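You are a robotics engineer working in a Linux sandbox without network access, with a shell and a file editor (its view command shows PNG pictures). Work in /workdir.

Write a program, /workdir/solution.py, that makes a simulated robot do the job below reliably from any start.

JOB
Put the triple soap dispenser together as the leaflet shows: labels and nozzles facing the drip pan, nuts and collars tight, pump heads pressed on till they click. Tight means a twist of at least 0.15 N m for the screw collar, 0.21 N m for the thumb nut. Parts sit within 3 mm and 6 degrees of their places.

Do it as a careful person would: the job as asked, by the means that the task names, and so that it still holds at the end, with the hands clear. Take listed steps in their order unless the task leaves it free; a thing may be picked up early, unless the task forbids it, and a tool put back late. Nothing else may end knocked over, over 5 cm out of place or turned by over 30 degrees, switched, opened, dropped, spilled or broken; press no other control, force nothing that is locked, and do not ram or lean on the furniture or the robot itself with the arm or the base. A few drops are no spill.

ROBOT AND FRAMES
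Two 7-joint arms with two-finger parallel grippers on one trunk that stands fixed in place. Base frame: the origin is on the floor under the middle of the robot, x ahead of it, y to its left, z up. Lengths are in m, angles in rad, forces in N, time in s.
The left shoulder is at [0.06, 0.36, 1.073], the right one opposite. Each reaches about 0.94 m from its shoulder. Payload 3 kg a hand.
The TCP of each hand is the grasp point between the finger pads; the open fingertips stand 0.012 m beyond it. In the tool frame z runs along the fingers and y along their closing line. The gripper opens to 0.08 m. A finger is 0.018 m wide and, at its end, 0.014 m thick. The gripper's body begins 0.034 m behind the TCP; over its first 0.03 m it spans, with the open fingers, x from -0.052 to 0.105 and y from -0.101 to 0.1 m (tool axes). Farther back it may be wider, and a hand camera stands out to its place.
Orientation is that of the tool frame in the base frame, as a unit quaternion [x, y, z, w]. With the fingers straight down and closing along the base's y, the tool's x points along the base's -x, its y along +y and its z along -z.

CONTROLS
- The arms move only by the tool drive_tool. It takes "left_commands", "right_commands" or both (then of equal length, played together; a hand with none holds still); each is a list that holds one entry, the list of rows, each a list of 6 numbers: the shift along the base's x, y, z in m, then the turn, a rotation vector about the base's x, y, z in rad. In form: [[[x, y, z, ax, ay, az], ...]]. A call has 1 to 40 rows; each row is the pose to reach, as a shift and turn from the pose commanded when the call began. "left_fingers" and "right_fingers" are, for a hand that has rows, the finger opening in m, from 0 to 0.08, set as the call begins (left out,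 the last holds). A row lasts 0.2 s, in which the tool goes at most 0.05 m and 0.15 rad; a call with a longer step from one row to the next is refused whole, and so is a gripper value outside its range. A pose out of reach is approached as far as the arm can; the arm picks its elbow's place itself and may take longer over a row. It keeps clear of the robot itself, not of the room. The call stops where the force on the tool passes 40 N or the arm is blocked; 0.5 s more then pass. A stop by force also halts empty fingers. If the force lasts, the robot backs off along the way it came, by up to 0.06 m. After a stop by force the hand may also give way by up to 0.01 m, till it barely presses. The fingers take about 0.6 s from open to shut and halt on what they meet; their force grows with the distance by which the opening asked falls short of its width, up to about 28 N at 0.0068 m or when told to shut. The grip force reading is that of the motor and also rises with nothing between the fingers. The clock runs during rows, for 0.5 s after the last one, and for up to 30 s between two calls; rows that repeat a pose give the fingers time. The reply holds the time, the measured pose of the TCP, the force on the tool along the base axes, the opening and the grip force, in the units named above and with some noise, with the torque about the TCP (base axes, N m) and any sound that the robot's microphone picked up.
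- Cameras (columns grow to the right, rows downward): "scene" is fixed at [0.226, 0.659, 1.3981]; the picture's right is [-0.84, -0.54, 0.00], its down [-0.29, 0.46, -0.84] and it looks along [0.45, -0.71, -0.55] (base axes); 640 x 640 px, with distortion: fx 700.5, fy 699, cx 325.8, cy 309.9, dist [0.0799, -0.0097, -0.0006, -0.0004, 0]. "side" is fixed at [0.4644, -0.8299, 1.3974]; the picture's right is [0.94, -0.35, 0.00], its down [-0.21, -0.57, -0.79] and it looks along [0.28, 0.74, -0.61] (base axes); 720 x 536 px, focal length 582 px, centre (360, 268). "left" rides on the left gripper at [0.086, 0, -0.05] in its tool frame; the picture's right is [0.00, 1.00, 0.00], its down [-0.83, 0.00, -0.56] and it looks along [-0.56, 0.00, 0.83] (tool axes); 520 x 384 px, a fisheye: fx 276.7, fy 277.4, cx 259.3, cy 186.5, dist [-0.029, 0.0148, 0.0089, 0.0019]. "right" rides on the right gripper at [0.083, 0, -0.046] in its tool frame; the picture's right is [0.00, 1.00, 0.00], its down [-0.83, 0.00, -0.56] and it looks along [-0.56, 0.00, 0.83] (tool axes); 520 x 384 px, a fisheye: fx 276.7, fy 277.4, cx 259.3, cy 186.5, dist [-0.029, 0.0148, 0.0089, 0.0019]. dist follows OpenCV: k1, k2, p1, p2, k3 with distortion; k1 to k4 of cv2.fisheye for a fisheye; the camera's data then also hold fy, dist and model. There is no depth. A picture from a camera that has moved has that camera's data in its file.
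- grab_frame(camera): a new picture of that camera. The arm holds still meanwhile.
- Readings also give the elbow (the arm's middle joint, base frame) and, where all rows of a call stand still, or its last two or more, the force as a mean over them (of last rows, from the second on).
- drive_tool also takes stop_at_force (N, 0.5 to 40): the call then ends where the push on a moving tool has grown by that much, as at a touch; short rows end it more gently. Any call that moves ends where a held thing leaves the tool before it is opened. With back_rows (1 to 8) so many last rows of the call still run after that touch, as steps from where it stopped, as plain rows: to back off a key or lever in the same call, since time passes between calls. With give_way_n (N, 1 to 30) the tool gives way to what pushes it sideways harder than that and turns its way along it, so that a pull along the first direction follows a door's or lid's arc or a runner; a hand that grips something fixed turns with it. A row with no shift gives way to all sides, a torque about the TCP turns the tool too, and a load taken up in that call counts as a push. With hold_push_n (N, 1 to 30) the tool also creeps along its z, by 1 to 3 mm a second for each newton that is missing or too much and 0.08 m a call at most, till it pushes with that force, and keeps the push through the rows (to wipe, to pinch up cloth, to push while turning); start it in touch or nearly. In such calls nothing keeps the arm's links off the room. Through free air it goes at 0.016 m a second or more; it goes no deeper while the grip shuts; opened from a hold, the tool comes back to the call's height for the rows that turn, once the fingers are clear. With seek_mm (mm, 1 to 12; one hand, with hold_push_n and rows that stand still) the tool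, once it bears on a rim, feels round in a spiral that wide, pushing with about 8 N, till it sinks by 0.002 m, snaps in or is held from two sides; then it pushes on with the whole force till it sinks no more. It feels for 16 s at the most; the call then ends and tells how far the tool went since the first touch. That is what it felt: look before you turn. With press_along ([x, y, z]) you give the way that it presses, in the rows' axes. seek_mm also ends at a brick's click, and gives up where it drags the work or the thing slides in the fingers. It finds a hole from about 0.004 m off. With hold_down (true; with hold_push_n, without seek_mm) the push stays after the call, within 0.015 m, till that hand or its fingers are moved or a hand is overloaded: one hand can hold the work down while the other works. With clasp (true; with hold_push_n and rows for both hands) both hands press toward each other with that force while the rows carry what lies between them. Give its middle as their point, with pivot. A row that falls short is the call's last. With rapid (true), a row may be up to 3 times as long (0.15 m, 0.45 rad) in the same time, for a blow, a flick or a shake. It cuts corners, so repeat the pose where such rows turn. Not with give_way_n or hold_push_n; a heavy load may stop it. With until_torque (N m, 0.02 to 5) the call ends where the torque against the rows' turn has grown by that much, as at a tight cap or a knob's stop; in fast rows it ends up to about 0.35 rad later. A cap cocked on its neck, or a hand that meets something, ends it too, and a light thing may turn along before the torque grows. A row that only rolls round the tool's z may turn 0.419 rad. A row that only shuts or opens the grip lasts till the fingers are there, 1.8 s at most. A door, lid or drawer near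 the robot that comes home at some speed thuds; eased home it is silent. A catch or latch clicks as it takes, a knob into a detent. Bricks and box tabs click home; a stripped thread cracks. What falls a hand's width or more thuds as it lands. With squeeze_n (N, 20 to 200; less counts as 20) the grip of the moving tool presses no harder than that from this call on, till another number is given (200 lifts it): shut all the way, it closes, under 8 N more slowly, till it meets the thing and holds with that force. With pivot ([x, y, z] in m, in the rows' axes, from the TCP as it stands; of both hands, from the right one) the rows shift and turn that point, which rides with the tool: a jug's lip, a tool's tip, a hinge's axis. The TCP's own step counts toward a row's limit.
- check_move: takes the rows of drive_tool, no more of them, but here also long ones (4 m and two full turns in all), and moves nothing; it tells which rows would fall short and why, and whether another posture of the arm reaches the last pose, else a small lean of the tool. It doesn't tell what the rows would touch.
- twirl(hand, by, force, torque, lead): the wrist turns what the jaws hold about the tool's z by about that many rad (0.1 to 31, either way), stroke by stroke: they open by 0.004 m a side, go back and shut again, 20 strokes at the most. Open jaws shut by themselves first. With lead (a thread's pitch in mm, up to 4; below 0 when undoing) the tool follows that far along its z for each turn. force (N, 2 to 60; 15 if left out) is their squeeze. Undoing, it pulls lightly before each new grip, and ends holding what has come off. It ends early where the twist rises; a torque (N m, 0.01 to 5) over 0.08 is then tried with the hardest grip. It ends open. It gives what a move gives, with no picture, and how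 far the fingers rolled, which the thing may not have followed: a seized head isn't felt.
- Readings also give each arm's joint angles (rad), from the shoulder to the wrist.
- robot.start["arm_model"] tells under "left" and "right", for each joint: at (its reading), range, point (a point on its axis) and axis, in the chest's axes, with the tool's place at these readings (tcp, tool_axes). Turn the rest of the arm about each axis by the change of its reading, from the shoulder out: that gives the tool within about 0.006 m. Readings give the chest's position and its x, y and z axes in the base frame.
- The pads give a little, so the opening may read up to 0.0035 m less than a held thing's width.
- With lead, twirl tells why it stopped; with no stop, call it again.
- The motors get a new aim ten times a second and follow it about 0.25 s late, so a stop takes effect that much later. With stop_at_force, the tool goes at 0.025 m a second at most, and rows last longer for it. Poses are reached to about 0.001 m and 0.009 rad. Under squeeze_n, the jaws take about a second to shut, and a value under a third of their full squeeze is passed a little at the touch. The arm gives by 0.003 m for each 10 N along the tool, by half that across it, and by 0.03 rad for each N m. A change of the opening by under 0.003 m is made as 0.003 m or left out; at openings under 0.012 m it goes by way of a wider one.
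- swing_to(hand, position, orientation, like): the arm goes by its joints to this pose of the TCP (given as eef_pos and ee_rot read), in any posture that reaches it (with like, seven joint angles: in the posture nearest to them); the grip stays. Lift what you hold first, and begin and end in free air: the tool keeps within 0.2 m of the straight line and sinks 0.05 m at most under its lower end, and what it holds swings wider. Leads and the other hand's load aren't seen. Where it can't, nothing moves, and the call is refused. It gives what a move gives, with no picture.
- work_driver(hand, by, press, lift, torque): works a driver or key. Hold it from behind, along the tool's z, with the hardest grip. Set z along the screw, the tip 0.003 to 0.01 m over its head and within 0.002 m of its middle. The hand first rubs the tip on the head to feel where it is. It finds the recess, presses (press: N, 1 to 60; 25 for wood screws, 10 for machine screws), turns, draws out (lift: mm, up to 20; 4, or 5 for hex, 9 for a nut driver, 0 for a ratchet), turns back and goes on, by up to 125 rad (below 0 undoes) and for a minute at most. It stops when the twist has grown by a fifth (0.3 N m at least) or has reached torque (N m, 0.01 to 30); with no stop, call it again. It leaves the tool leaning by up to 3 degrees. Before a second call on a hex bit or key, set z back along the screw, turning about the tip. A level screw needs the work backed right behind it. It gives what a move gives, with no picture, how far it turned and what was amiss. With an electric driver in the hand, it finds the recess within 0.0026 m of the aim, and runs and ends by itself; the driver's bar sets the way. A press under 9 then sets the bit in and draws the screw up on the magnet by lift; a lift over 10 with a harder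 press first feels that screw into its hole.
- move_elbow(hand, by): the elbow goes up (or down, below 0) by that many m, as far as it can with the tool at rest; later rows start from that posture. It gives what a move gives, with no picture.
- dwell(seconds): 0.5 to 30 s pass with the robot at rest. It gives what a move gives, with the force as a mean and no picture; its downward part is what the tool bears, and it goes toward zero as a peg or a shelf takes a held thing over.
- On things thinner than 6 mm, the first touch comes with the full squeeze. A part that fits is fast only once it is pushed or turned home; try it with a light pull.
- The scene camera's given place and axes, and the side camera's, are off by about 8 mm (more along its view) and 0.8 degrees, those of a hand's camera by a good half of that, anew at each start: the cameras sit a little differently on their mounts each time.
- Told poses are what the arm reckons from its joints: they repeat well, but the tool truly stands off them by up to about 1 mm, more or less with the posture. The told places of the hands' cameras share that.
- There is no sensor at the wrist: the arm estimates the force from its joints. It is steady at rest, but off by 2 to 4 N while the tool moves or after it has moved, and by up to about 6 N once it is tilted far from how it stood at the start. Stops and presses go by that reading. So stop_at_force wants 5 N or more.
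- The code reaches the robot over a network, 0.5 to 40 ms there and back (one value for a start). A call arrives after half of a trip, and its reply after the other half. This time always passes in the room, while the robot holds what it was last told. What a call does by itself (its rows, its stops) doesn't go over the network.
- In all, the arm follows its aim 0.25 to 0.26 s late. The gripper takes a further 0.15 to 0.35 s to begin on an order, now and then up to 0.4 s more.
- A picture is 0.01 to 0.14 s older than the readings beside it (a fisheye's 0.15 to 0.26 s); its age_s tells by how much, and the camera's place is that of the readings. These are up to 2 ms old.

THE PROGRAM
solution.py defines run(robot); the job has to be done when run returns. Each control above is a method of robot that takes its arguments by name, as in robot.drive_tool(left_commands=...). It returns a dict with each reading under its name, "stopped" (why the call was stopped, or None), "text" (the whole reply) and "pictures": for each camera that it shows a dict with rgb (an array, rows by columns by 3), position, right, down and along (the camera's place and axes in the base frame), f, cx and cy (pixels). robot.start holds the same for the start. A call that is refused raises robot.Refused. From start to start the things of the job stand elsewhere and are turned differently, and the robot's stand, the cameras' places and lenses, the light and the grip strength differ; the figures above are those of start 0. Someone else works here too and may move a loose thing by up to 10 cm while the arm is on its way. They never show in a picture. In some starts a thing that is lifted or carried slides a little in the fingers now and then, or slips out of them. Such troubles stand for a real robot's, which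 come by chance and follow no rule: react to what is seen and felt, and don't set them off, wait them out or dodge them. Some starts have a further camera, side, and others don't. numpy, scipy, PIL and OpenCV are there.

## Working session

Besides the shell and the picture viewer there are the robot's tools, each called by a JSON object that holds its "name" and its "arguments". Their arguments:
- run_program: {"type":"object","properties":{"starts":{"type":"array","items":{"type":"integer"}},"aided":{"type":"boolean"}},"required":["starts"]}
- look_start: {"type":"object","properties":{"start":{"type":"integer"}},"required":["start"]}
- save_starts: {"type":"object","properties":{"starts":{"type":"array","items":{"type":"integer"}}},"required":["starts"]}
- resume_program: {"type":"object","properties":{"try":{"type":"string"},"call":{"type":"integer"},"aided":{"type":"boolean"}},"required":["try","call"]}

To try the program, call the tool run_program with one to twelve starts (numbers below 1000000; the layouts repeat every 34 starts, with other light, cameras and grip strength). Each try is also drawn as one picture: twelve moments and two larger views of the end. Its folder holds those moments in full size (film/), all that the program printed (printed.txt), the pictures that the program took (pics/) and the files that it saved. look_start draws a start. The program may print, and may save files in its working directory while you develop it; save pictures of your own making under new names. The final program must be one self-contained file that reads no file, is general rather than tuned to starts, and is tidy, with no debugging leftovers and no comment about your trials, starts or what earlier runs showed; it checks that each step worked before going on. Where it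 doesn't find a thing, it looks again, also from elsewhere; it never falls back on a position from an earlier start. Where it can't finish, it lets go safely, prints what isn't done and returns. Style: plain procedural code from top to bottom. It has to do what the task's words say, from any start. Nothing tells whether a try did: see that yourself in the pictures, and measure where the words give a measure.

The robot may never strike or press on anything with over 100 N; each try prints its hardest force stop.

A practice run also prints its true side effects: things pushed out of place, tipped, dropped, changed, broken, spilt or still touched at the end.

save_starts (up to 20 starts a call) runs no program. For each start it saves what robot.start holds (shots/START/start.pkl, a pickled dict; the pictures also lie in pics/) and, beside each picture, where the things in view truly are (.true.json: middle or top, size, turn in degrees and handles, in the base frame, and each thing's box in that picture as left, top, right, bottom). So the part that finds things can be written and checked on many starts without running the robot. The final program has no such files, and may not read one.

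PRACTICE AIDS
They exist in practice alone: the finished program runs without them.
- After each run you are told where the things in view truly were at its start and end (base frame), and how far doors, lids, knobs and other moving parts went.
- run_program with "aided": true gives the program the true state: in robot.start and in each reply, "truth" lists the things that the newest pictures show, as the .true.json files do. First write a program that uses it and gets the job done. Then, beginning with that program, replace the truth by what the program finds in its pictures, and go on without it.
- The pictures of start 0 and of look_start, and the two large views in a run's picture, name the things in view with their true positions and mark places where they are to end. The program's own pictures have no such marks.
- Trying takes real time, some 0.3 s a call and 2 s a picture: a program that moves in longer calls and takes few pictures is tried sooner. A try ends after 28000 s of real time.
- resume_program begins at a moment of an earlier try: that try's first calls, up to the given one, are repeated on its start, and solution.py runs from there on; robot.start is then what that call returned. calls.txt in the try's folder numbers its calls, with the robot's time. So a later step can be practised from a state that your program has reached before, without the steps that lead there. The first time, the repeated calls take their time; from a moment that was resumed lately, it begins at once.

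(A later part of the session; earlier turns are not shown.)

View /workdir/v/m0.png

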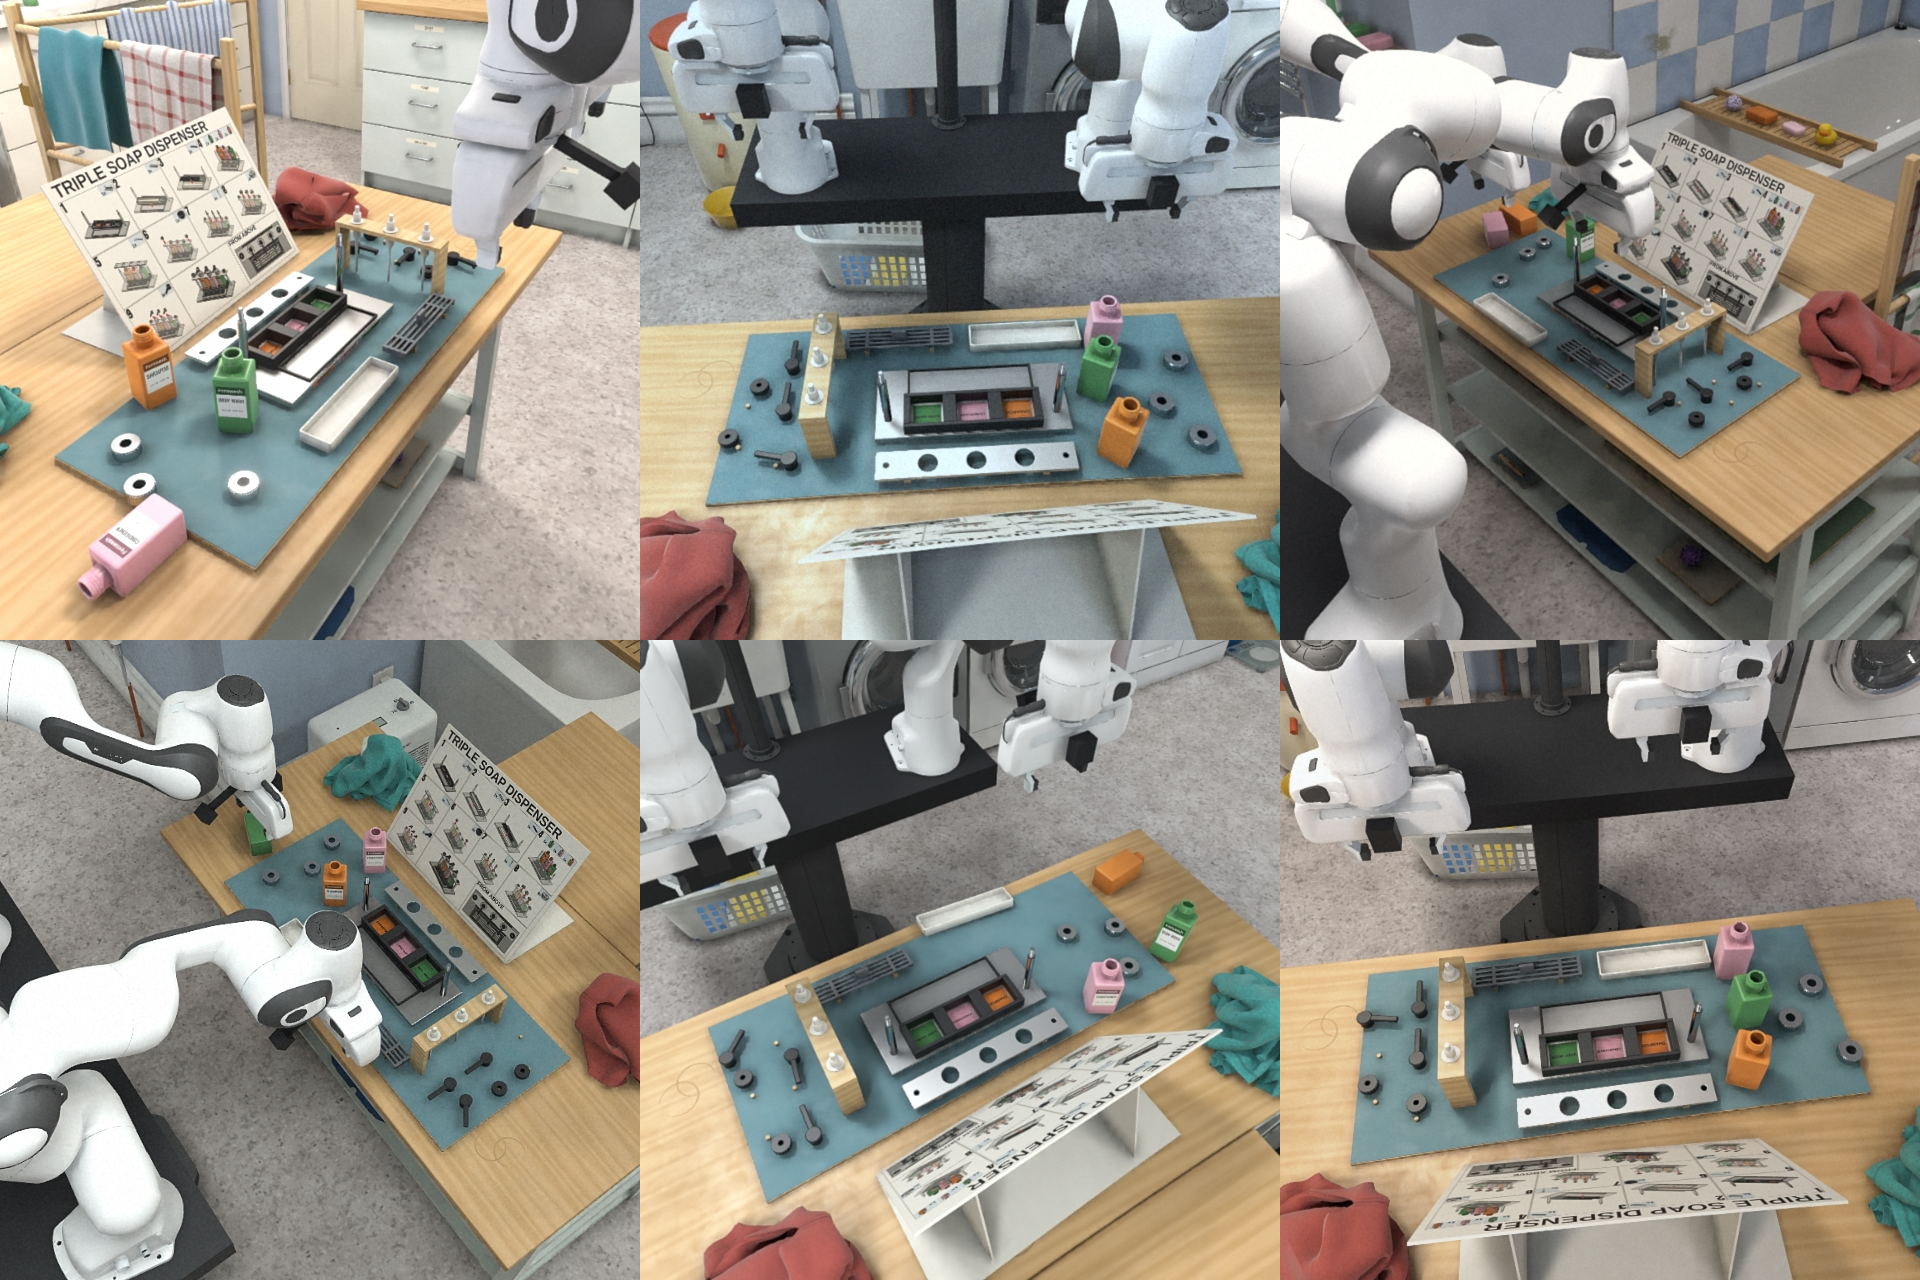

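View /workdir/v/leaf.png

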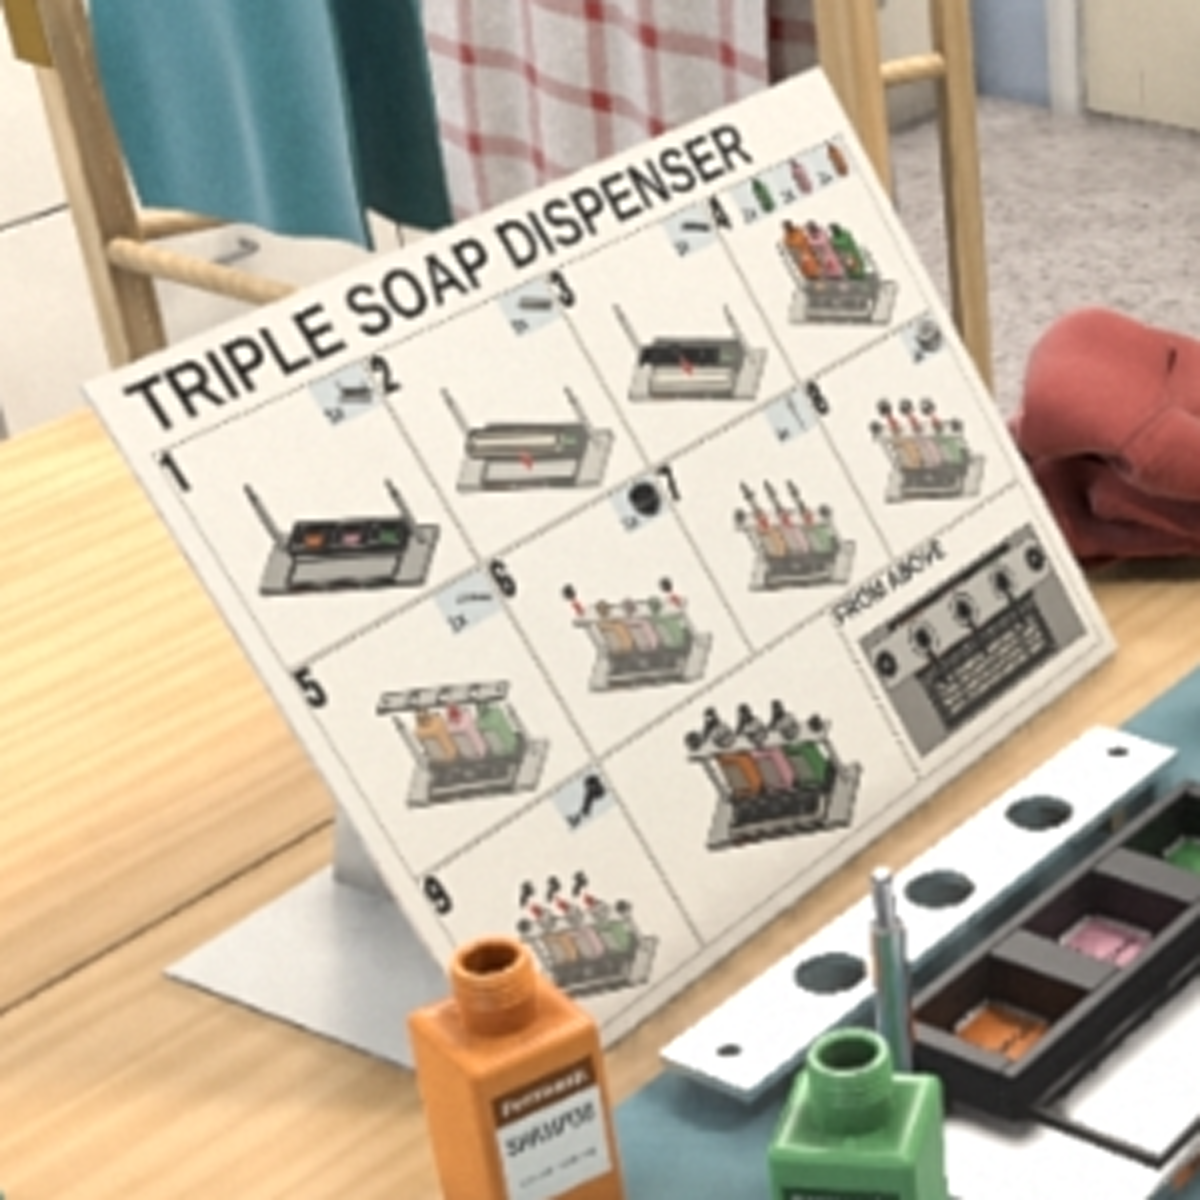

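```bash
cd /workdir && cat > summ.py <<'E'
import json,glob,pickle,numpy as np
for i in range(34):
    d=pickle.load(open(f'shots/{i}/start.pkl','rb'))
    T={}
    for f in glob.glob(f'shots/{i}/pics/*.true.json'):
        for t in json.load(open(f))['things']:
            T[(t['name'],tuple(t['centre']))]=t
    print('---',i,list(d['pictures']),d['chest position'],d['left_eef_pos'],d['right_eef_pos'],'scene',np.round(d['pictures']['scene']['position'],2), d['pictures']['left']['rgb'].shape, d['pictures']['left'].get('model'),d['pictures']['left']['f'])
    s=''
    for k in sorted(T):
        t=T[k]; s+=f"{t['name'].replace(' ','')[:9]}{t['centre']}y{t['yaw']:.0f}"+(f"T{t['tilt']}" if t['tilt'] else '')+' '
    print(s.replace(', ',',').replace('0.','.'))
E
python3 summ.py
```

```text
--- 0 ['scene', 'right', 'left', 'side'] [0.0, 0.0, 1.073] [0.4072, 0.0528, 1.092] [0.4316, -0.2917, 1.1014] scene [0.23 0.66 1.4 ] (384, 520, 3) fisheye 276.7
bodywashf[.719,.107,.807]y-154 condition[.68,.339,.764]y-4T90 diptubepu[.654,-.323,.818]y-90 diptubepu[.72,-.323,.818]y-90 diptubepu[.786,-.323,.818]y-90 dripgrate[.605,-.214,.773]y-90 drippan[.605,.0,.758]y-90 lockbar[.848,-.1,.764]y-90 pumphead[.631,-.442,.759]y-103 pumphead[.727,-.401,.759]y-177 pumphead[.81,-.39,.759]y-90 screwcoll[.636,.201,.757]y-60 screwcoll[.739,.268,.757]y119 screwcoll[.804,.227,.757]y-163 shampoofl[.854,.127,.807]y-107 thumbnut[.669,-.38,.757]y27 
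--- 1 ['scene', 'right', 'left', 'side'] [-0.0, -0.0, 1.0731] [0.5922, 0.265, 1.0044] [0.5125, -0.2643, 1.1121] scene [ 1.31 -0.03  1.55] (384, 520, 3) fisheye 276.7
bodywashf[.719,.2,.807]y150 condition[.635,.225,.807]y-96 diptubepu[.654,-.223,.818]y-90 diptubepu[.72,-.223,.818]y-90 diptubepu[.786,-.223,.818]y-90 dripgrate[.605,-.114,.773]y-90 drippan[.605,.1,.758]y-90 lockbar[.848,.0,.764]y-90 pumphead[.63,-.29,.759]y-90 pumphead[.72,-.29,.759]y-90 pumphead[.822,-.289,.759]y-15 screwcoll[.677,.342,.757]y-131 screwcoll[.761,.294,.757]y-27 screwcoll[.824,.336,.757]y-29 shampoofl[.834,.21,.807]y-37 thumbnut[.689,-.336,.757]y31 
--- 2 ['scene', 'right', 'left', 'side'] [-0.0, -0.0001, 1.073] [0.594, 0.158, 1.0275] [0.5447, -0.2077, 1.1045] scene [-0.22 -1.1   1.78] (384, 520, 3) fisheye 276.7
bodywashf[.85,.218,.807]y0 condition[.773,.442,.764]y-23T90 diptubepu[.654,-.223,.818]y-90 diptubepu[.72,-.223,.818]y-90 diptubepu[.786,-.223,.818]y-90 dripgrate[.605,-.114,.773]y-90 drippan[.58,.121,.758]y-90 lockbar[.848,.0,.764]y-90 pumphead[.621,-.273,.759]y-89 pumphead[.697,-.292,.759]y176 pumphead[.81,-.29,.759]y-90 screwcoll[.651,.25,.757]y28 screwcoll[.761,.299,.757]y-37 screwcoll[.82,.315,.757]y-90 shampoofl[.839,.448,.764]y-93T90 thumbnut[.638,-.343,.757]y170 
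--- 3 ['scene', 'right', 'left', 'side'] [-0.0, 0.0, 1.073] [0.5701, 0.0148, 1.1116] [0.4533, -0.3819, 1.0462] scene [ 0.08 -0.92  2.3 ] (384, 520, 3) fisheye 276.7
bodywashf[.696,.251,.764]y157T90 condition[.856,.021,.807]y-35 diptubepu[.654,-.423,.818]y-90 diptubepu[.72,-.423,.818]y-90 diptubepu[.786,-.423,.818]y-90 dripgrate[.605,-.314,.773]y-90 drippan[.605,-.1,.758]y-90 lockbar[.848,-.2,.764]y-90 pumphead[.63,-.49,.759]y-90 pumphead[.639,-.548,.759]y-40 pumphead[.72,-.49,.759]y-90 screwcoll[.648,.121,.757]y-57 screwcoll[.736,.088,.757]y-36 screwcoll[.815,.124,.757]y-162 shampoofl[.733,-.002,.807]y-39 thumbnut[.72,-.55,.757]y-90 
--- 4 ['scene', 'right', 'left', 'side'] [-0.0001, 0.0, 1.0731] [0.6256, 0.2921, 1.0805] [0.5771, -0.2053, 1.0734] scene [ 1.19 -0.2   1.62] (384, 520, 3) fisheye 276.7
bodywashf[.814,.467,.801]y25T13 condition[.849,.276,.807]y60 diptubepu[.654,-.173,.818]y-90 diptubepu[.72,-.173,.818]y-90 diptubepu[.786,-.173,.818]y-90 dripgrate[.605,-.064,.773]y-90 drippan[.554,.175,.757]y-96T13 lockbar[.848,.05,.764]y-90 pumphead[.629,-.301,.759]y-134 pumphead[.71,-.228,.759]y83 pumphead[.81,-.24,.759]y-90 screwcoll[.7,.315,.757]y58 screwcoll[.733,.404,.757]y-64 screwcoll[.82,.365,.757]y-90 shampoofl[.62,.509,.764]y-171T90 thumbnut[.689,-.303,.757]y3 
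--- 5 ['scene', 'right', 'left', 'side'] [0.0001, -0.0, 1.0731] [0.5066, 0.1353, 1.1114] [0.5651, -0.2543, 1.0356] scene [ 1.21 -0.06  1.66] (384, 520, 3) fisheye 276.7
bodywashf[.728,.225,.807]y-87 condition[.635,.225,.807]y-96 diptubepu[.654,-.223,.818]y-90 diptubepu[.72,-.223,.818]y-90 diptubepu[.786,-.223,.818]y-90 dripgrate[.605,-.114,.773]y-90 drippan[.605,.1,.758]y-90 lockbar[.848,.0,.764]y-90 pumphead[.63,-.29,.759]y-90 pumphead[.66,-.353,.759]y169 pumphead[.72,-.29,.759]y-90 screwcoll[.692,.347,.757]y172 screwcoll[.75,.293,.757]y-157 screwcoll[.817,.366,.757]y-100 shampoofl[.826,.198,.807]y-112 thumbnut[.81,-.289,.757]y-141 
--- 6 ['scene', 'right', 'left', 'side'] [-0.0001, 0.0, 1.0729] [0.4829, 0.2155, 1.087] [0.4734, -0.2568, 1.0999] scene [ 0.52 -0.57  1.6 ] (384, 520, 3) fisheye 276.7
bodywashf[.716,.203,.807]y54 condition[.635,.225,.807]y-96 diptubepu[.654,-.223,.818]y-90 diptubepu[.72,-.223,.818]y-90 diptubepu[.786,-.223,.818]y-90 dripgrate[.605,-.114,.773]y-90 drippan[.605,.1,.758]y-90 lockbar[.848,.0,.764]y-90 pumphead[.63,-.29,.759]y-90 pumphead[.709,-.296,.759]y75 pumphead[.81,-.29,.759]y-90 screwcoll[.65,.305,.757]y-72 screwcoll[.82,.315,.757]y-90 screwcoll[.822,.245,.757]y137 shampoofl[.709,.44,.764]y-128T90 thumbnut[.717,-.372,.757]y-18 
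--- 7 ['scene', 'right', 'left', 'side'] [0.0, -0.0, 1.073] [0.6018, 0.1295, 1.0663] [0.5242, -0.3724, 1.0229] scene [ 0.84 -0.71  1.52] (384, 520, 3) fisheye 276.7
bodywashf[.728,.125,.807]y-87 condition[.666,.359,.764]y100T90 diptubepu[.654,-.323,.818]y-90 diptubepu[.72,-.323,.818]y-90 diptubepu[.786,-.323,.818]y-90 dripgrate[.605,-.214,.773]y-90 drippan[.605,.0,.758]y-90 lockbar[.848,-.1,.764]y-90 pumphead[.63,-.39,.759]y-90 pumphead[.72,-.39,.759]y-90 pumphead[.81,-.39,.759]y-90 screwcoll[.64,.153,.757]y-169 screwcoll[.763,.227,.757]y30 screwcoll[.82,.215,.757]y-90 shampoofl[.798,.089,.807]y2 thumbnut[.63,-.449,.757]y69 
--- 8 ['scene', 'right', 'left', 'side'] [-0.0, 0.0001, 1.073] [0.5152, 0.0869, 1.0183] [0.5395, -0.2811, 1.0825] scene [ 0.63 -0.67  1.64] (384, 520, 3) fisheye 276.7
bodywashf[.728,.125,.807]y-87 condition[.737,.354,.764]y-173T90 diptubepu[.654,-.323,.818]y-90 diptubepu[.72,-.323,.818]y-90 diptubepu[.786,-.323,.818]y-90 dripgrate[.605,-.214,.773]y-90 drippan[.564,.126,.758]y-93 lockbar[.848,-.1,.764]y-90 pumphead[.63,-.39,.759]y-90 pumphead[.737,-.473,.759]y-13 pumphead[.816,-.365,.759]y-87 screwcoll[.658,.148,.757]y18 screwcoll[.669,.246,.757]y89 screwcoll[.811,.185,.757]y-98 shampoofl[.82,.125,.807]y-86 thumbnut[.8,-.464,.758]y180T5 
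--- 9 ['scene', 'right', 'left', 'side'] [-0.0001, 0.0003, 1.0731] [0.5549, 0.1967, 1.0505] [0.5566, -0.3118, 1.0094] scene [ 0.92 -0.99  1.59] (384, 520, 3) fisheye 276.7
bodywashf[.667,.412,.798]y-3 condition[.764,.21,.807]y-165 diptubepu[.654,-.223,.818]y-90 diptubepu[.72,-.223,.818]y-90 diptubepu[.786,-.223,.818]y-90 dripgrate[.605,-.114,.773]y-90 drippan[.605,.1,.758]y-90 lockbar[.848,.0,.764]y-90 pumphead[.63,-.29,.759]y-90 pumphead[.72,-.29,.759]y-90 pumphead[.81,-.29,.759]y-90 screwcoll[.66,.315,.757]y-90 screwcoll[.711,.318,.757]y-7 screwcoll[.787,.299,.757]y-2 shampoofl[.816,.455,.798]y39 thumbnut[.67,-.352,.757]y-9 
--- 10 ['scene', 'right', 'left', 'side'] [-0.0, -0.0, 1.073] [0.5712, 0.1718, 1.0608] [0.618, -0.2898, 1.0292] scene [ 1.2  -0.56  1.42] (384, 520, 3) fisheye 276.7
bodywashf[.715,.229,.807]y78 condition[.635,.225,.807]y-96 diptubepu[.654,-.223,.818]y-90 diptubepu[.72,-.223,.818]y-90 diptubepu[.786,-.223,.818]y-90 dripgrate[.605,-.114,.773]y-90 drippan[.605,.1,.758]y-90 lockbar[.848,.0,.764]y-90 pumphead[.638,-.34,.759]y-179 pumphead[.72,-.29,.759]y-90 pumphead[.836,-.326,.759]y121 screwcoll[.673,.356,.757]y101 screwcoll[.74,.315,.757]y-90 screwcoll[.8,.331,.757]y-47 shampoofl[.841,.461,.764]y10T90 thumbnut[.689,-.351,.757]y14 
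--- 11 ['scene', 'right', 'left', 'side'] [0.0, -0.0, 1.073] [0.623, 0.2409, 1.0363] [0.5375, -0.2825, 1.0591] scene [ 0.75 -0.75  1.97] (384, 520, 3) fisheye 276.7
bodywashf[.713,.152,.807]y-18 condition[.635,.175,.807]y-96 diptubepu[.654,-.273,.818]y-90 diptubepu[.72,-.273,.818]y-90 diptubepu[.786,-.273,.818]y-90 dripgrate[.605,-.164,.773]y-90 drippan[.605,.05,.758]y-90 lockbar[.848,-.05,.764]y-90 pumphead[.63,-.34,.759]y-90 pumphead[.72,-.34,.759]y-90 pumphead[.75,-.423,.759]y4 screwcoll[.673,.319,.757]y-88 screwcoll[.731,.31,.757]y-97 screwcoll[.783,.282,.757]y7 shampoofl[.82,.362,.802]y136T10 thumbnut[.669,-.384,.757]y101 
--- 12 ['scene', 'right', 'left', 'side'] [-0.0, -0.0001, 1.0729] [0.587, 0.1558, 1.1033] [0.5485, -0.3193, 1.0373] scene [ 1.19 -0.15  1.65] (384, 520, 3) fisheye 276.7
bodywashf[.722,.213,.807]y-86 condition[.635,.225,.807]y-96 diptubepu[.654,-.223,.818]y-90 diptubepu[.72,-.223,.818]y-90 diptubepu[.786,-.223,.818]y-90 dripgrate[.605,-.114,.773]y-90 drippan[.605,.1,.758]y-90 lockbar[.848,.0,.764]y-90 pumphead[.64,-.36,.759]y-155 pumphead[.72,-.29,.759]y-90 pumphead[.825,-.378,.759]y4 screwcoll[.652,.292,.757]y8 screwcoll[.731,.364,.757]y161 screwcoll[.809,.342,.757]y156 shampoofl[.814,.191,.807]y-78 thumbnut[.642,-.273,.757]y-119 
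--- 13 ['scene', 'right', 'left', 'side'] [-0.0, 0.0001, 1.0728] [0.6354, 0.1988, 1.09] [0.5466, -0.3487, 1.0947] scene [ 1.39 -0.77  1.58] (384, 520, 3) fisheye 276.7
bodywashf[.787,.46,.764]y167T90 condition[.635,.225,.807]y-96 diptubepu[.654,-.223,.818]y-90 diptubepu[.72,-.223,.818]y-90 diptubepu[.786,-.223,.818]y-90 dripgrate[.605,-.114,.773]y-90 drippan[.568,.101,.758]y-89 lockbar[.848,.0,.764]y-90 pumphead[.62,-.33,.759]y-55 pumphead[.72,-.29,.759]y-90 pumphead[.81,-.29,.759]y-90 screwcoll[.657,.286,.757]y103 screwcoll[.722,.267,.757]y115 screwcoll[.795,.316,.757]y-31 shampoofl[.794,.213,.807]y-70 thumbnut[.689,-.341,.757]y173 
--- 14 ['scene', 'right', 'left', 'side'] [0.0002, 0.0, 1.073] [0.5111, 0.1598, 1.083] [0.622, -0.2512, 1.0711] scene [ 1.36 -0.09  1.58] (384, 520, 3) fisheye 276.7
bodywashf[.707,.43,.798]y26 condition[.731,.24,.807]y179 diptubepu[.654,-.223,.818]y-90 diptubepu[.72,-.223,.818]y-90 diptubepu[.786,-.223,.818]y-90 dripgrate[.605,-.114,.773]y-90 drippan[.556,.187,.757]y-96T14 lockbar[.848,.0,.764]y-90 pumphead[.64,-.35,.759]y120 pumphead[.723,-.268,.759]y-93 pumphead[.81,-.29,.759]y-90 screwcoll[.72,.358,.757]y-113 screwcoll[.766,.303,.757]y3 screwcoll[.814,.246,.757]y-118 shampoofl[.819,.459,.764]y78T90 thumbnut[.738,-.327,.757]y5 
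--- 15 ['scene', 'right', 'left', 'side'] [-0.0001, -0.0001, 1.073] [0.6374, 0.2065, 1.0877] [0.5535, -0.2788, 1.0275] scene [ 1.21 -0.14  1.68] (384, 520, 3) fisheye 276.7
bodywashf[.774,.442,.764]y-129T90 condition[.635,.225,.807]y-96 diptubepu[.654,-.223,.818]y-90 diptubepu[.72,-.223,.818]y-90 diptubepu[.786,-.223,.818]y-90 dripgrate[.605,-.114,.773]y-90 drippan[.605,.1,.758]y-90 lockbar[.848,.0,.764]y-90 pumphead[.627,-.356,.759]y-158 pumphead[.712,-.29,.759]y-53 pumphead[.832,-.268,.759]y4 screwcoll[.668,.285,.757]y-91 screwcoll[.74,.315,.757]y-90 screwcoll[.82,.315,.757]y-90 shampoofl[.763,.227,.807]y133 thumbnut[.714,-.369,.757]y-30 
--- 16 ['scene', 'right', 'left', 'side'] [0.0001, -0.0, 1.073] [0.4896, 0.2713, 1.0527] [0.6289, -0.2328, 1.0698] scene [ 1.24 -0.38  1.41] (384, 520, 3) fisheye 276.7
bodywashf[.72,.339,.807]y-108 condition[.635,.325,.807]y-96 diptubepu[.654,-.123,.818]y-90 diptubepu[.72,-.123,.818]y-90 diptubepu[.786,-.123,.818]y-90 dripgrate[.605,-.014,.773]y-90 drippan[.55,.224,.755]y-90T16 lockbar[.848,.1,.764]y-90 pumphead[.63,-.19,.759]y-90 pumphead[.641,-.261,.759]y-52 pumphead[.794,-.189,.759]y64 screwcoll[.637,.401,.757]y46 screwcoll[.66,.464,.757]y-72 screwcoll[.83,.363,.757]y-142 shampoofl[.837,.513,.798]y175 thumbnut[.708,-.191,.757]y-117 
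--- 17 ['scene', 'right', 'left', 'side'] [0.0002, -0.0, 1.073] [0.6353, 0.257, 1.0768] [0.5951, -0.3397, 1.0302] scene [ 1.11 -0.67  1.89] (384, 520, 3) fisheye 276.7
bodywashf[.754,.225,.807]y117 condition[.635,.225,.807]y-96 diptubepu[.654,-.223,.818]y-90 diptubepu[.72,-.223,.818]y-90 diptubepu[.786,-.223,.818]y-90 dripgrate[.605,-.114,.773]y-90 drippan[.605,.1,.758]y-90 lockbar[.848,.0,.764]y-90 pumphead[.63,-.29,.759]y-90 pumphead[.659,-.361,.759]y-106 pumphead[.834,-.272,.759]y21 screwcoll[.652,.295,.757]y110 screwcoll[.664,.369,.757]y-41 screwcoll[.82,.315,.757]y-90 shampoofl[.746,.458,.764]y2T90 thumbnut[.81,-.358,.758]y123T4 
--- 18 ['scene', 'right', 'left', 'side'] [-0.0001, 0.0001, 1.0729] [0.6369, 0.2523, 1.0166] [0.3492, -0.6647, 1.0144] scene [ 0.32 -0.79  1.71] (384, 520, 3) fisheye 276.7
bodywashf[.786,.443,.764]y-154T90 condition[.691,.226,.807]y72 diptubepu[.654,-.223,.818]y-90 diptubepu[.72,-.223,.818]y-90 diptubepu[.786,-.223,.818]y-90 dripgrate[.605,-.114,.773]y-90 drippan[.605,.1,.758]y-90 lockbar[.848,.0,.764]y-90 pumphead[.633,-.282,.759]y-44 pumphead[.72,-.29,.759]y-90 pumphead[.824,-.29,.759]y-63 screwcoll[.66,.315,.757]y-90 screwcoll[.685,.369,.757]y64 screwcoll[.727,.294,.757]y95 shampoofl[.8,.222,.807]y150 thumbnut[.674,-.346,.757]y-127 
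--- 19 ['scene', 'right', 'left', 'side'] [0.0, -0.0, 1.0729] [0.5976, 0.2318, 1.073] [0.5999, -0.2705, 1.09] scene [ 1.17 -0.26  1.64] (384, 520, 3) fisheye 276.7
bodywashf[.728,.275,.807]y-87 condition[.61,.491,.764]y73T90 diptubepu[.654,-.173,.818]y-90 diptubepu[.72,-.173,.818]y-90 diptubepu[.786,-.173,.818]y-90 dripgrate[.605,-.064,.773]y-90 drippan[.605,.15,.758]y-90 lockbar[.848,.05,.764]y-90 pumphead[.63,-.24,.759]y-90 pumphead[.778,-.323,.759]y4 pumphead[.81,-.24,.759]y-90 screwcoll[.643,.341,.757]y-62 screwcoll[.738,.396,.757]y-74 screwcoll[.834,.342,.757]y140 shampoofl[.8,.424,.807]y5 thumbnut[.674,-.294,.757]y-177 
--- 20 ['scene', 'right', 'left', 'side'] [0.0, -0.0, 1.0731] [0.4124, 0.588, 1.0603] [0.5326, -0.3139, 1.0369] scene [ 1.37 -0.32  1.6 ] (384, 520, 3) fisheye 276.7
bodywashf[.718,.089,.807]y178 condition[.635,.125,.807]y-96 diptubepu[.654,-.323,.818]y-90 diptubepu[.72,-.323,.818]y-90 diptubepu[.786,-.323,.818]y-90 dripgrate[.605,-.214,.773]y-90 drippan[.605,.0,.758]y-90 lockbar[.848,-.1,.764]y-90 pumphead[.63,-.39,.759]y-90 pumphead[.72,-.39,.759]y-90 pumphead[.793,-.382,.759]y167 screwcoll[.643,.2,.757]y-156 screwcoll[.753,.24,.757]y-112 screwcoll[.824,.266,.757]y-10 shampoofl[.864,.147,.807]y59 thumbnut[.678,-.464,.757]y-178 
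--- 21 ['scene', 'right', 'left', 'side'] [0.0001, -0.0, 1.0732] [0.683, 0.1334, 1.0144] [0.5858, -0.3336, 1.0473] scene [ 1.38 -0.42  1.37] (384, 520, 3) fisheye 276.7
bodywashf[.745,.108,.807]y126 condition[.635,.125,.807]y-96 diptubepu[.654,-.323,.818]y-90 diptubepu[.72,-.323,.818]y-90 diptubepu[.786,-.323,.818]y-90 dripgrate[.605,-.214,.773]y-90 drippan[.605,.0,.758]y-90 lockbar[.848,-.1,.764]y-90 pumphead[.63,-.39,.759]y-90 pumphead[.72,-.39,.759]y-90 pumphead[.81,-.39,.759]y-90 screwcoll[.69,.238,.757]y-116 screwcoll[.789,.268,.757]y19 screwcoll[.816,.202,.757]y-69 shampoofl[.781,.351,.798]y-91 thumbnut[.775,-.441,.757]y39 
--- 22 ['scene', 'right', 'left', 'side'] [-0.0001, 0.0003, 1.0731] [0.5101, 0.1403, 1.1011] [0.5454, -0.2219, 1.0291] scene [ 0.78 -0.56  1.6 ] (384, 520, 3) fisheye 276.7
bodywashf[.728,.225,.807]y-87 condition[.635,.225,.807]y-96 diptubepu[.654,-.223,.818]y-90 diptubepu[.72,-.223,.818]y-90 diptubepu[.786,-.223,.818]y-90 dripgrate[.605,-.114,.773]y-90 drippan[.605,.1,.758]y-90 lockbar[.848,.0,.764]y-90 pumphead[.63,-.29,.759]y-90 pumphead[.72,-.29,.759]y-90 pumphead[.81,-.29,.759]y-90 screwcoll[.675,.319,.757]y-169 screwcoll[.747,.369,.757]y13 screwcoll[.815,.363,.757]y-73 shampoofl[.857,.271,.807]y130 thumbnut[.692,-.34,.757]y149 
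--- 23 ['scene', 'right', 'left', 'side'] [-0.0001, -0.0001, 1.073] [0.6381, 0.2749, 1.0815] [0.5238, -0.3048, 1.1092] scene [ 1.34 -0.23  1.54] (384, 520, 3) fisheye 276.7
bodywashf[.728,.225,.807]y-87 condition[.635,.225,.807]y-96 diptubepu[.654,-.223,.818]y-90 diptubepu[.72,-.223,.818]y-90 diptubepu[.786,-.223,.818]y-90 dripgrate[.605,-.114,.773]y-90 drippan[.605,.1,.758]y-90 lockbar[.848,.0,.764]y-90 pumphead[.652,-.329,.759]y-74 pumphead[.732,-.287,.759]y-12 pumphead[.81,-.29,.759]y-90 screwcoll[.66,.315,.757]y-90 screwcoll[.689,.369,.757]y-22 screwcoll[.755,.329,.757]y-89 shampoofl[.832,.442,.764]y-9T90 thumbnut[.717,-.372,.757]y130 
--- 24 ['scene', 'right', 'left', 'side'] [-0.0001, 0.0001, 1.0728] [0.5703, 0.1485, 1.0415] [0.4874, -0.3328, 1.1102] scene [ 0.94 -0.88  1.8 ] (384, 520, 3) fisheye 276.7
bodywashf[.671,.397,.764]y-111T90 condition[.74,.15,.807]y-78 diptubepu[.654,-.273,.818]y-90 diptubepu[.72,-.273,.818]y-90 diptubepu[.786,-.273,.818]y-90 dripgrate[.605,-.164,.773]y-90 drippan[.605,.05,.758]y-90 lockbar[.848,-.05,.764]y-90 pumphead[.642,-.328,.759]y68 pumphead[.732,-.329,.759]y101 pumphead[.834,-.376,.757]y1T13 screwcoll[.66,.265,.757]y-90 screwcoll[.808,.315,.757]y92 screwcoll[.81,.233,.757]y23 shampoofl[.86,.161,.807]y162 thumbnut[.667,-.379,.757]y-83 
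--- 25 ['scene', 'right', 'left', 'side'] [0.0, -0.0002, 1.073] [0.5912, 0.1529, 1.0711] [0.4728, -0.2027, 1.0717] scene [0.23 0.7  1.42] (384, 520, 3) fisheye 276.7
bodywashf[.83,.464,.798]y-142 condition[.698,.417,.801]y151T13 diptubepu[.654,-.223,.818]y-90 diptubepu[.72,-.223,.818]y-90 diptubepu[.786,-.223,.818]y-90 dripgrate[.605,-.114,.773]y-90 drippan[.558,.219,.758]y86T17 lockbar[.848,.0,.764]y-90 pumphead[.657,-.359,.759]y174 pumphead[.72,-.29,.759]y-90 pumphead[.81,-.29,.759]y-90 screwcoll[.719,.263,.757]y29 screwcoll[.76,.356,.757]y-176 screwcoll[.82,.294,.757]y-90 shampoofl[.737,.195,.807]y-13 thumbnut[.777,-.359,.757]y56 
--- 26 ['scene', 'right', 'left', 'side'] [-0.0001, 0.0001, 1.0732] [0.6272, 0.2752, 1.0995] [0.5051, -0.2088, 1.0718] scene [ 1.13 -0.65  1.9 ] (384, 520, 3) fisheye 276.7
bodywashf[.741,.219,.807]y158 condition[.635,.225,.807]y-96 diptubepu[.654,-.223,.818]y-90 diptubepu[.72,-.223,.818]y-90 diptubepu[.786,-.223,.818]y-90 dripgrate[.605,-.114,.773]y-90 drippan[.605,.1,.758]y-90 lockbar[.848,.0,.764]y-90 pumphead[.626,-.362,.759]y-125 pumphead[.734,-.286,.759]y-50 pumphead[.81,-.29,.759]y-90 screwcoll[.629,.368,.757]y45 screwcoll[.728,.345,.757]y-146 screwcoll[.808,.314,.757]y-20 shampoofl[.862,.192,.807]y153 thumbnut[.72,-.35,.757]y-90 
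--- 27 ['scene', 'right', 'left', 'side'] [0.0, -0.0, 1.0729] [0.6392, 0.1969, 1.0259] [0.4743, -0.2767, 1.0656] scene [ 0.51 -0.47  1.7 ] (384, 520, 3) fisheye 276.7
bodywashf[.807,.449,.764]y-164T90 condition[.739,.196,.807]y5 diptubepu[.654,-.223,.818]y-90 diptubepu[.72,-.223,.818]y-90 diptubepu[.786,-.223,.818]y-90 dripgrate[.605,-.114,.773]y-90 drippan[.605,.1,.758]y-90 lockbar[.848,.0,.764]y-90 pumphead[.63,-.29,.759]y-90 pumphead[.72,-.29,.759]y-90 pumphead[.81,-.29,.759]y-90 screwcoll[.686,.288,.757]y-29 screwcoll[.714,.355,.757]y142 screwcoll[.828,.294,.757]y-8 shampoofl[.82,.225,.807]y-86 thumbnut[.696,-.364,.757]y-54 
--- 28 ['scene', 'right', 'left', 'side'] [0.0001, -0.0001, 1.073] [0.4988, 0.1648, 1.0478] [0.4627, -0.2432, 1.0867] scene [ 0.54 -0.62  1.54] (384, 520, 3) fisheye 276.7
bodywashf[.701,.453,.764]y-2T90 condition[.844,.234,.807]y176 diptubepu[.654,-.223,.818]y-90 diptubepu[.72,-.223,.818]y-90 diptubepu[.786,-.223,.818]y-90 dripgrate[.605,-.114,.773]y-90 drippan[.57,.107,.758]y-104 lockbar[.848,.0,.764]y-90 pumphead[.63,-.29,.759]y-90 pumphead[.72,-.29,.759]y-90 pumphead[.832,-.298,.759]y96 screwcoll[.647,.257,.757]y-75 screwcoll[.738,.246,.757]y26 screwcoll[.793,.314,.757]y2 shampoofl[.799,.375,.807]y-166 thumbnut[.664,-.367,.757]y22 
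--- 29 ['scene', 'right', 'left', 'side'] [-0.0, -0.0002, 1.0729] [0.5672, 0.2902, 1.0787] [0.5555, -0.1944, 1.0933] scene [ 0.98 -0.44  1.61] (384, 520, 3) fisheye 276.7
bodywashf[.816,.425,.807]y101 condition[.635,.275,.807]y-96 diptubepu[.654,-.173,.818]y-90 diptubepu[.72,-.173,.818]y-90 diptubepu[.786,-.173,.818]y-90 dripgrate[.605,-.064,.773]y-90 drippan[.605,.15,.758]y-90 lockbar[.848,.05,.764]y-90 pumphead[.643,-.308,.759]y69 pumphead[.652,-.247,.759]y-67 pumphead[.81,-.24,.759]y-90 screwcoll[.681,.379,.757]y-30 screwcoll[.74,.365,.757]y-90 screwcoll[.82,.365,.757]y-90 shampoofl[.734,.284,.807]y126 thumbnut[.739,-.294,.757]y46 
--- 30 ['scene', 'right', 'left', 'side'] [-0.0001, -0.0, 1.073] [0.4797, 0.0737, 1.0163] [0.3189, -0.6909, 1.0153] scene [ 0.06 -0.98  1.94] (384, 520, 3) fisheye 276.7
bodywashf[.728,.125,.807]y-87 condition[.828,.132,.807]y156 diptubepu[.654,-.323,.818]y-90 diptubepu[.72,-.323,.818]y-90 diptubepu[.786,-.323,.818]y-90 dripgrate[.605,-.214,.773]y-90 drippan[.605,.0,.758]y-90 lockbar[.848,-.1,.764]y-90 pumphead[.66,-.461,.759]y-112 pumphead[.704,-.379,.759]y-134 pumphead[.81,-.39,.759]y-90 screwcoll[.636,.185,.757]y-76 screwcoll[.74,.215,.757]y-90 screwcoll[.831,.236,.757]y9 shampoofl[.779,.355,.798]y-5 thumbnut[.72,-.45,.757]y-90 
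--- 31 ['scene', 'right', 'left', 'side'] [0.0001, 0.0001, 1.073] [0.6032, 0.2302, 1.0908] [0.5658, -0.3764, 1.0101] scene [ 1.19 -0.51  1.44] (384, 520, 3) fisheye 276.7
bodywashf[.717,.141,.807]y-83 condition[.635,.175,.807]y-96 diptubepu[.654,-.273,.818]y-90 diptubepu[.72,-.273,.818]y-90 diptubepu[.786,-.273,.818]y-90 dripgrate[.605,-.164,.773]y-90 drippan[.605,.05,.758]y-90 lockbar[.848,-.05,.764]y-90 pumphead[.63,-.34,.759]y-90 pumphead[.72,-.34,.759]y-90 pumphead[.81,-.34,.759]y-90 screwcoll[.629,.293,.757]y150 screwcoll[.753,.318,.757]y79 screwcoll[.81,.197,.757]y0 shampoofl[.739,.379,.798]y3 thumbnut[.677,-.414,.757]y-111 
--- 32 ['scene', 'right', 'left', 'side'] [-0.0, 0.0001, 1.0728] [0.5868, 0.2934, 1.0623] [0.5136, -0.2258, 1.0408] scene [1.32 0.04 1.56] (384, 520, 3) fisheye 276.7
bodywashf[.801,.218,.807]y67 condition[.635,.225,.807]y-96 diptubepu[.654,-.223,.818]y-90 diptubepu[.72,-.223,.818]y-90 diptubepu[.786,-.223,.818]y-90 dripgrate[.605,-.114,.773]y-90 drippan[.565,.238,.758]y90 lockbar[.848,.0,.764]y-90 pumphead[.63,-.29,.759]y-90 pumphead[.655,-.371,.759]y40 pumphead[.834,-.298,.759]y169 screwcoll[.66,.315,.757]y-90 screwcoll[.76,.339,.757]y44 screwcoll[.834,.298,.757]y-155 shampoofl[.74,.448,.798]y-13 thumbnut[.779,-.342,.757]y71 
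--- 33 ['scene', 'right', 'left', 'side'] [0.0, -0.0, 1.0732] [0.6059, 0.2511, 1.0732] [0.6174, -0.2231, 1.04] scene [ 1.33 -0.28  1.48] (384, 520, 3) fisheye 276.7
bodywashf[.728,.209,.807]y68 condition[.635,.225,.807]y-96 diptubepu[.654,-.223,.818]y-90 diptubepu[.72,-.223,.818]y-90 diptubepu[.786,-.223,.818]y-90 dripgrate[.605,-.114,.773]y-90 drippan[.605,.1,.758]y-90 lockbar[.848,.0,.764]y-90 pumphead[.63,-.29,.759]y-90 pumphead[.635,-.343,.759]y-56 pumphead[.72,-.29,.759]y-90 screwcoll[.652,.343,.757]y146 screwcoll[.76,.309,.757]y54 screwcoll[.821,.272,.757]y-46 shampoofl[.773,.457,.764]y-103T90 thumbnut[.805,-.304,.757]y78 
```

```bash
cd /workdir
cat > solution.py <<'E'
import numpy as np
from scipy.spatial.transform import Rotation as Rot
def Rdown(yaw=0,tilt=0):
    return Rot.from_euler('z',yaw).as_matrix()@Rot.from_euler('y',-tilt).as_matrix()@np.diag([-1.,1,-1])
def run(robot):
    st=dict(robot.start)
    def move(h,p,R,**k):
        nonlocal st
        p0=np.array(st[h+'_eef_pos']);R0=Rot.from_quat(st[h+'_ee_rot']).as_matrix()
        d=np.array(p)-p0; w=Rot.from_matrix(R@R0.T).as_rotvec()
        n=int(max(1,np.ceil(np.linalg.norm(d)/0.045),np.ceil(np.linalg.norm(w)/0.14)))
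        rows=[list(map(float,np.r_[d,w]*(i+1)/n)) for i in range(n)]
        st=robot.drive_tool(**{h+'_commands':[rows]},**k)
        print(h,np.round(p,3),st[h+'_eef_pos'],st['stopped'],list(st.get('pictures',{})),st['t'])
    def look(h):
        r=robot.grab_frame(camera=h)
        return r
    move('right',[0.45,-0.45,1.05],Rdown())
    print(st['text'])
    for p,y,t in [([0.66,0.0,1.0],0,0),([0.66,0.0,0.93],0,0),([0.66,0.07,0.88],0,-0.3),([0.6,0.08,0.86],0,0),([0.55,-0.1,0.86],0,0),([0.70,0.0,1.0],0,0.3),([0.78,0.0,0.95],0,0.7),([0.7,0.25,1.0],0,0),([0.67,0.34,0.93],0,0),([0.67,0.34,0.8],0,0),([0.67,0.34,1.0],0,0),([0.5,0.225,1.0],0,0),([0.53,0.225,0.86],0,0.3),([0.45,0.4,1.05],0,0)]:
        move('left',p,Rdown(y,t)); r=look('left')
    print(r['text'])
    for p,y,t in [([0.65,-0.25,1.02],0,0),([0.654,-0.223,0.91],0,0),([0.68,-0.32,0.95],0,0),([0.68,-0.35,0.84],0,0),([0.62,-0.34,0.81],0,0),([0.62,-0.34,1.0],0,0),([0.72,-0.31,0.93],np.pi/2,0),([0.6,-0.114,1.0],0,0),([0.6,-0.114,0.83],0,0),([0.6,-0.114,1.0],0,0),([0.72,-0.11,0.92],0,0)]:
        move('right',p,Rdown(y,t)); look('right')
E
```

```text
(no output)
```

{"name": "run_program", "arguments": {"starts": [1], "aided": true}}

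```text
start 1: the program ran to its end; ended at 41 s after 51 calls; force stops 0; side effects: none; picture: runs/003_start1/film.png
truly, at the start (base frame, m): shampoo flask middle [0.834, 0.21, 0.807], turned -37.0 degrees; dip tube pump middle [0.654, -0.223, 0.818], turned -90.0 degrees; conditioner flask middle [0.635, 0.225, 0.807], turned -96.0 degrees; dip tube pump middle [0.72, -0.223, 0.818], turned -90.0 degrees; body wash flask middle [0.719, 0.2, 0.807], turned 150.0 degrees; dip tube pump middle [0.786, -0.223, 0.818], turned -90.0 degrees; lock bar middle [0.848, 0.0, 0.764], turned -90.0 degrees; drip pan middle [0.605, 0.1, 0.758], turned -90.0 degrees; drip grate middle [0.605, -0.114, 0.773], turned -90.0 degrees; screw collar middle [0.677, 0.342, 0.757], turned -131.0 degrees; pump head middle [0.63, -0.29, 0.759], turned -90.0 degrees; screw collar middle [0.761, 0.294, 0.757], turned -27.0 degrees; pump head middle [0.72, -0.29, 0.759], turned -90.0 degrees; screw collar middle [0.824, 0.336, 0.757], turned -29.0 degrees; pump head middle [0.822, -0.289, 0.759], turned -15.0 degrees; thumb nut middle [0.689, -0.336, 0.757], turned 31.0 degrees
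truly, at the end (base frame, m): shampoo flask middle [0.834, 0.21, 0.807], turned -37.0 degrees; dip tube pump middle [0.654, -0.223, 0.818], turned -90.0 degrees; conditioner flask middle [0.633, 0.219, 0.807], turned -103.0 degrees; dip tube pump middle [0.72, -0.223, 0.818], turned -90.0 degrees; body wash flask middle [0.719, 0.2, 0.807], turned 150.0 degrees; dip tube pump middle [0.786, -0.223, 0.818], turned -90.0 degrees; lock bar middle [0.848, 0.0, 0.764], turned -90.0 degrees; drip pan middle [0.605, 0.099, 0.758], turned -90.0 degrees; drip grate middle [0.605, -0.114, 0.773], turned -90.0 degrees; screw collar middle [0.677, 0.342, 0.757], turned -131.0 degrees; pump head middle [0.63, -0.29, 0.759], turned -90.0 degrees; screw collar middle [0.761, 0.294, 0.757], turned -27.0 degrees; pump head middle [0.72, -0.29, 0.759], turned -90.0 degrees; screw collar middle [0.824, 0.336, 0.757], turned -29.0 degrees; pump head middle [0.822, -0.289, 0.759], turned -15.0 degrees; thumb nut middle [0.689, -0.336, 0.757], turned 31.0 degrees
right [ 0.45 -0.45  1.05] [0.4499, -0.4503, 1.0502] None [] 1.6
t: 1.6
left_eef_pos: [0.5922, 0.2652, 1.0044]
left_ee_rot: [0.0, 1.0, 0.0, 0.001]
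left_ft_force: [-0.5, 0.6, 0.3]
left_ft_torque: [-0.01, -0.18, 0.07]
left_width: 0.08
left_grip_force: 0.0
left_joint angles: [0.099, 0.054, 0.077, 2.183, -0.005, 0.902, 0.182]
left_elbow: [0.1579, 0.344, 1.3841]
right_eef_pos: [0.4499, -0.4503, 1.0502]
right_ee_rot: [-0.001, 1.0, 0.002, 0.001]
right_ft_force: [-0.1, -0.3, 1.0]
right_ft_torque: [-0.1, 0.09, 0.06]
right_width: 0.08
right_grip_force: 0.1
right_joint angles: [-0.058, -0.433, -0.164, 2.567, -0.077, 1.002, -0.168]
right_elbow: [0.0009, -0.3699, 1.3941]
right joints allow a turn about the tool's z of: [3.142, -4.189]
chest position: [-0.0, 0.0002, 1.0731]
chest axes: [[1.0, -0.0001, 0.0], [0.0001, 1.0, -0.0002], [0.0, 0.0002, 1.0]]
left [0.66 0.   1.  ] [0.6603, -0.0003, 1.0005] None [] 3.5
left [0.66 0.   0.93] [0.6595, 0.0001, 0.9294] None [] 4.4
left [0.66 0.07 0.88] [0.6596, 0.0686, 0.88] None [] 5.5
left [0.6  0.08 0.86] [0.6009, 0.0813, 0.8599] None [] 6.7
left [ 0.55 -0.1   0.86] [0.5489, -0.1002, 0.8594] None [] 8.3
left [0.7 0.  1. ] [0.7009, 0.0011, 1.0006] None [] 10.0
left [0.78 0.   0.95] [0.7802, -0.0009, 0.9513] None [] 11.1
left [0.7  0.25 1.  ] [0.6995, 0.249, 0.9984] None [] 13.6
left [0.67 0.34 0.93] [0.6705, 0.3405, 0.9305] None [] 14.9
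left [0.67 0.34 0.8 ] [0.6697, 0.3412, 0.7998] None [] 17.0
left [0.67 0.34 1.  ] [0.67, 0.3398, 1.0006] None [] 18.5
left [0.5   0.225 1.   ] [0.4994, 0.2253, 0.9995] None [] 20.0
left [0.53  0.225 0.86 ] [0.5307, 0.2246, 0.8603] None [] 21.3
left [0.45 0.4  1.05] [0.4502, 0.3993, 1.0502] None [] 23.2
taken
right [ 0.65 -0.25  1.02] [0.6502, -0.249, 1.0206] None [] 25.2
right [ 0.654 -0.223  0.91 ] [0.6536, -0.2234, 0.9099] None [] 26.3
right [ 0.68 -0.32  0.95] [0.6803, -0.3202, 0.9497] None [] 27.4
right [ 0.68 -0.35  0.84] [0.6801, -0.3494, 0.8403] None [] 28.6
right [ 0.62 -0.34  0.81] [0.6194, -0.3412, 0.8098] None [] 29.5
right [ 0.62 -0.34  1.  ] [0.6201, -0.3397, 0.9996] None [] 31.0
right [ 0.72 -0.31  0.93] [0.7203, -0.3101, 0.9299] None [] 34.0
right [ 0.6   -0.114  1.   ] [0.5996, -0.1141, 0.9998] None [] 36.9
right [ 0.6   -0.114  0.83 ] [0.5997, -0.1136, 0.8312] None [] 38.3
right [ 0.6   -0.114  1.   ] [0.6002, -0.1144, 0.9997] None [] 39.6
right [ 0.72 -0.11  0.92] [0.7202, -0.11, 0.9201] None [] 40.9
```

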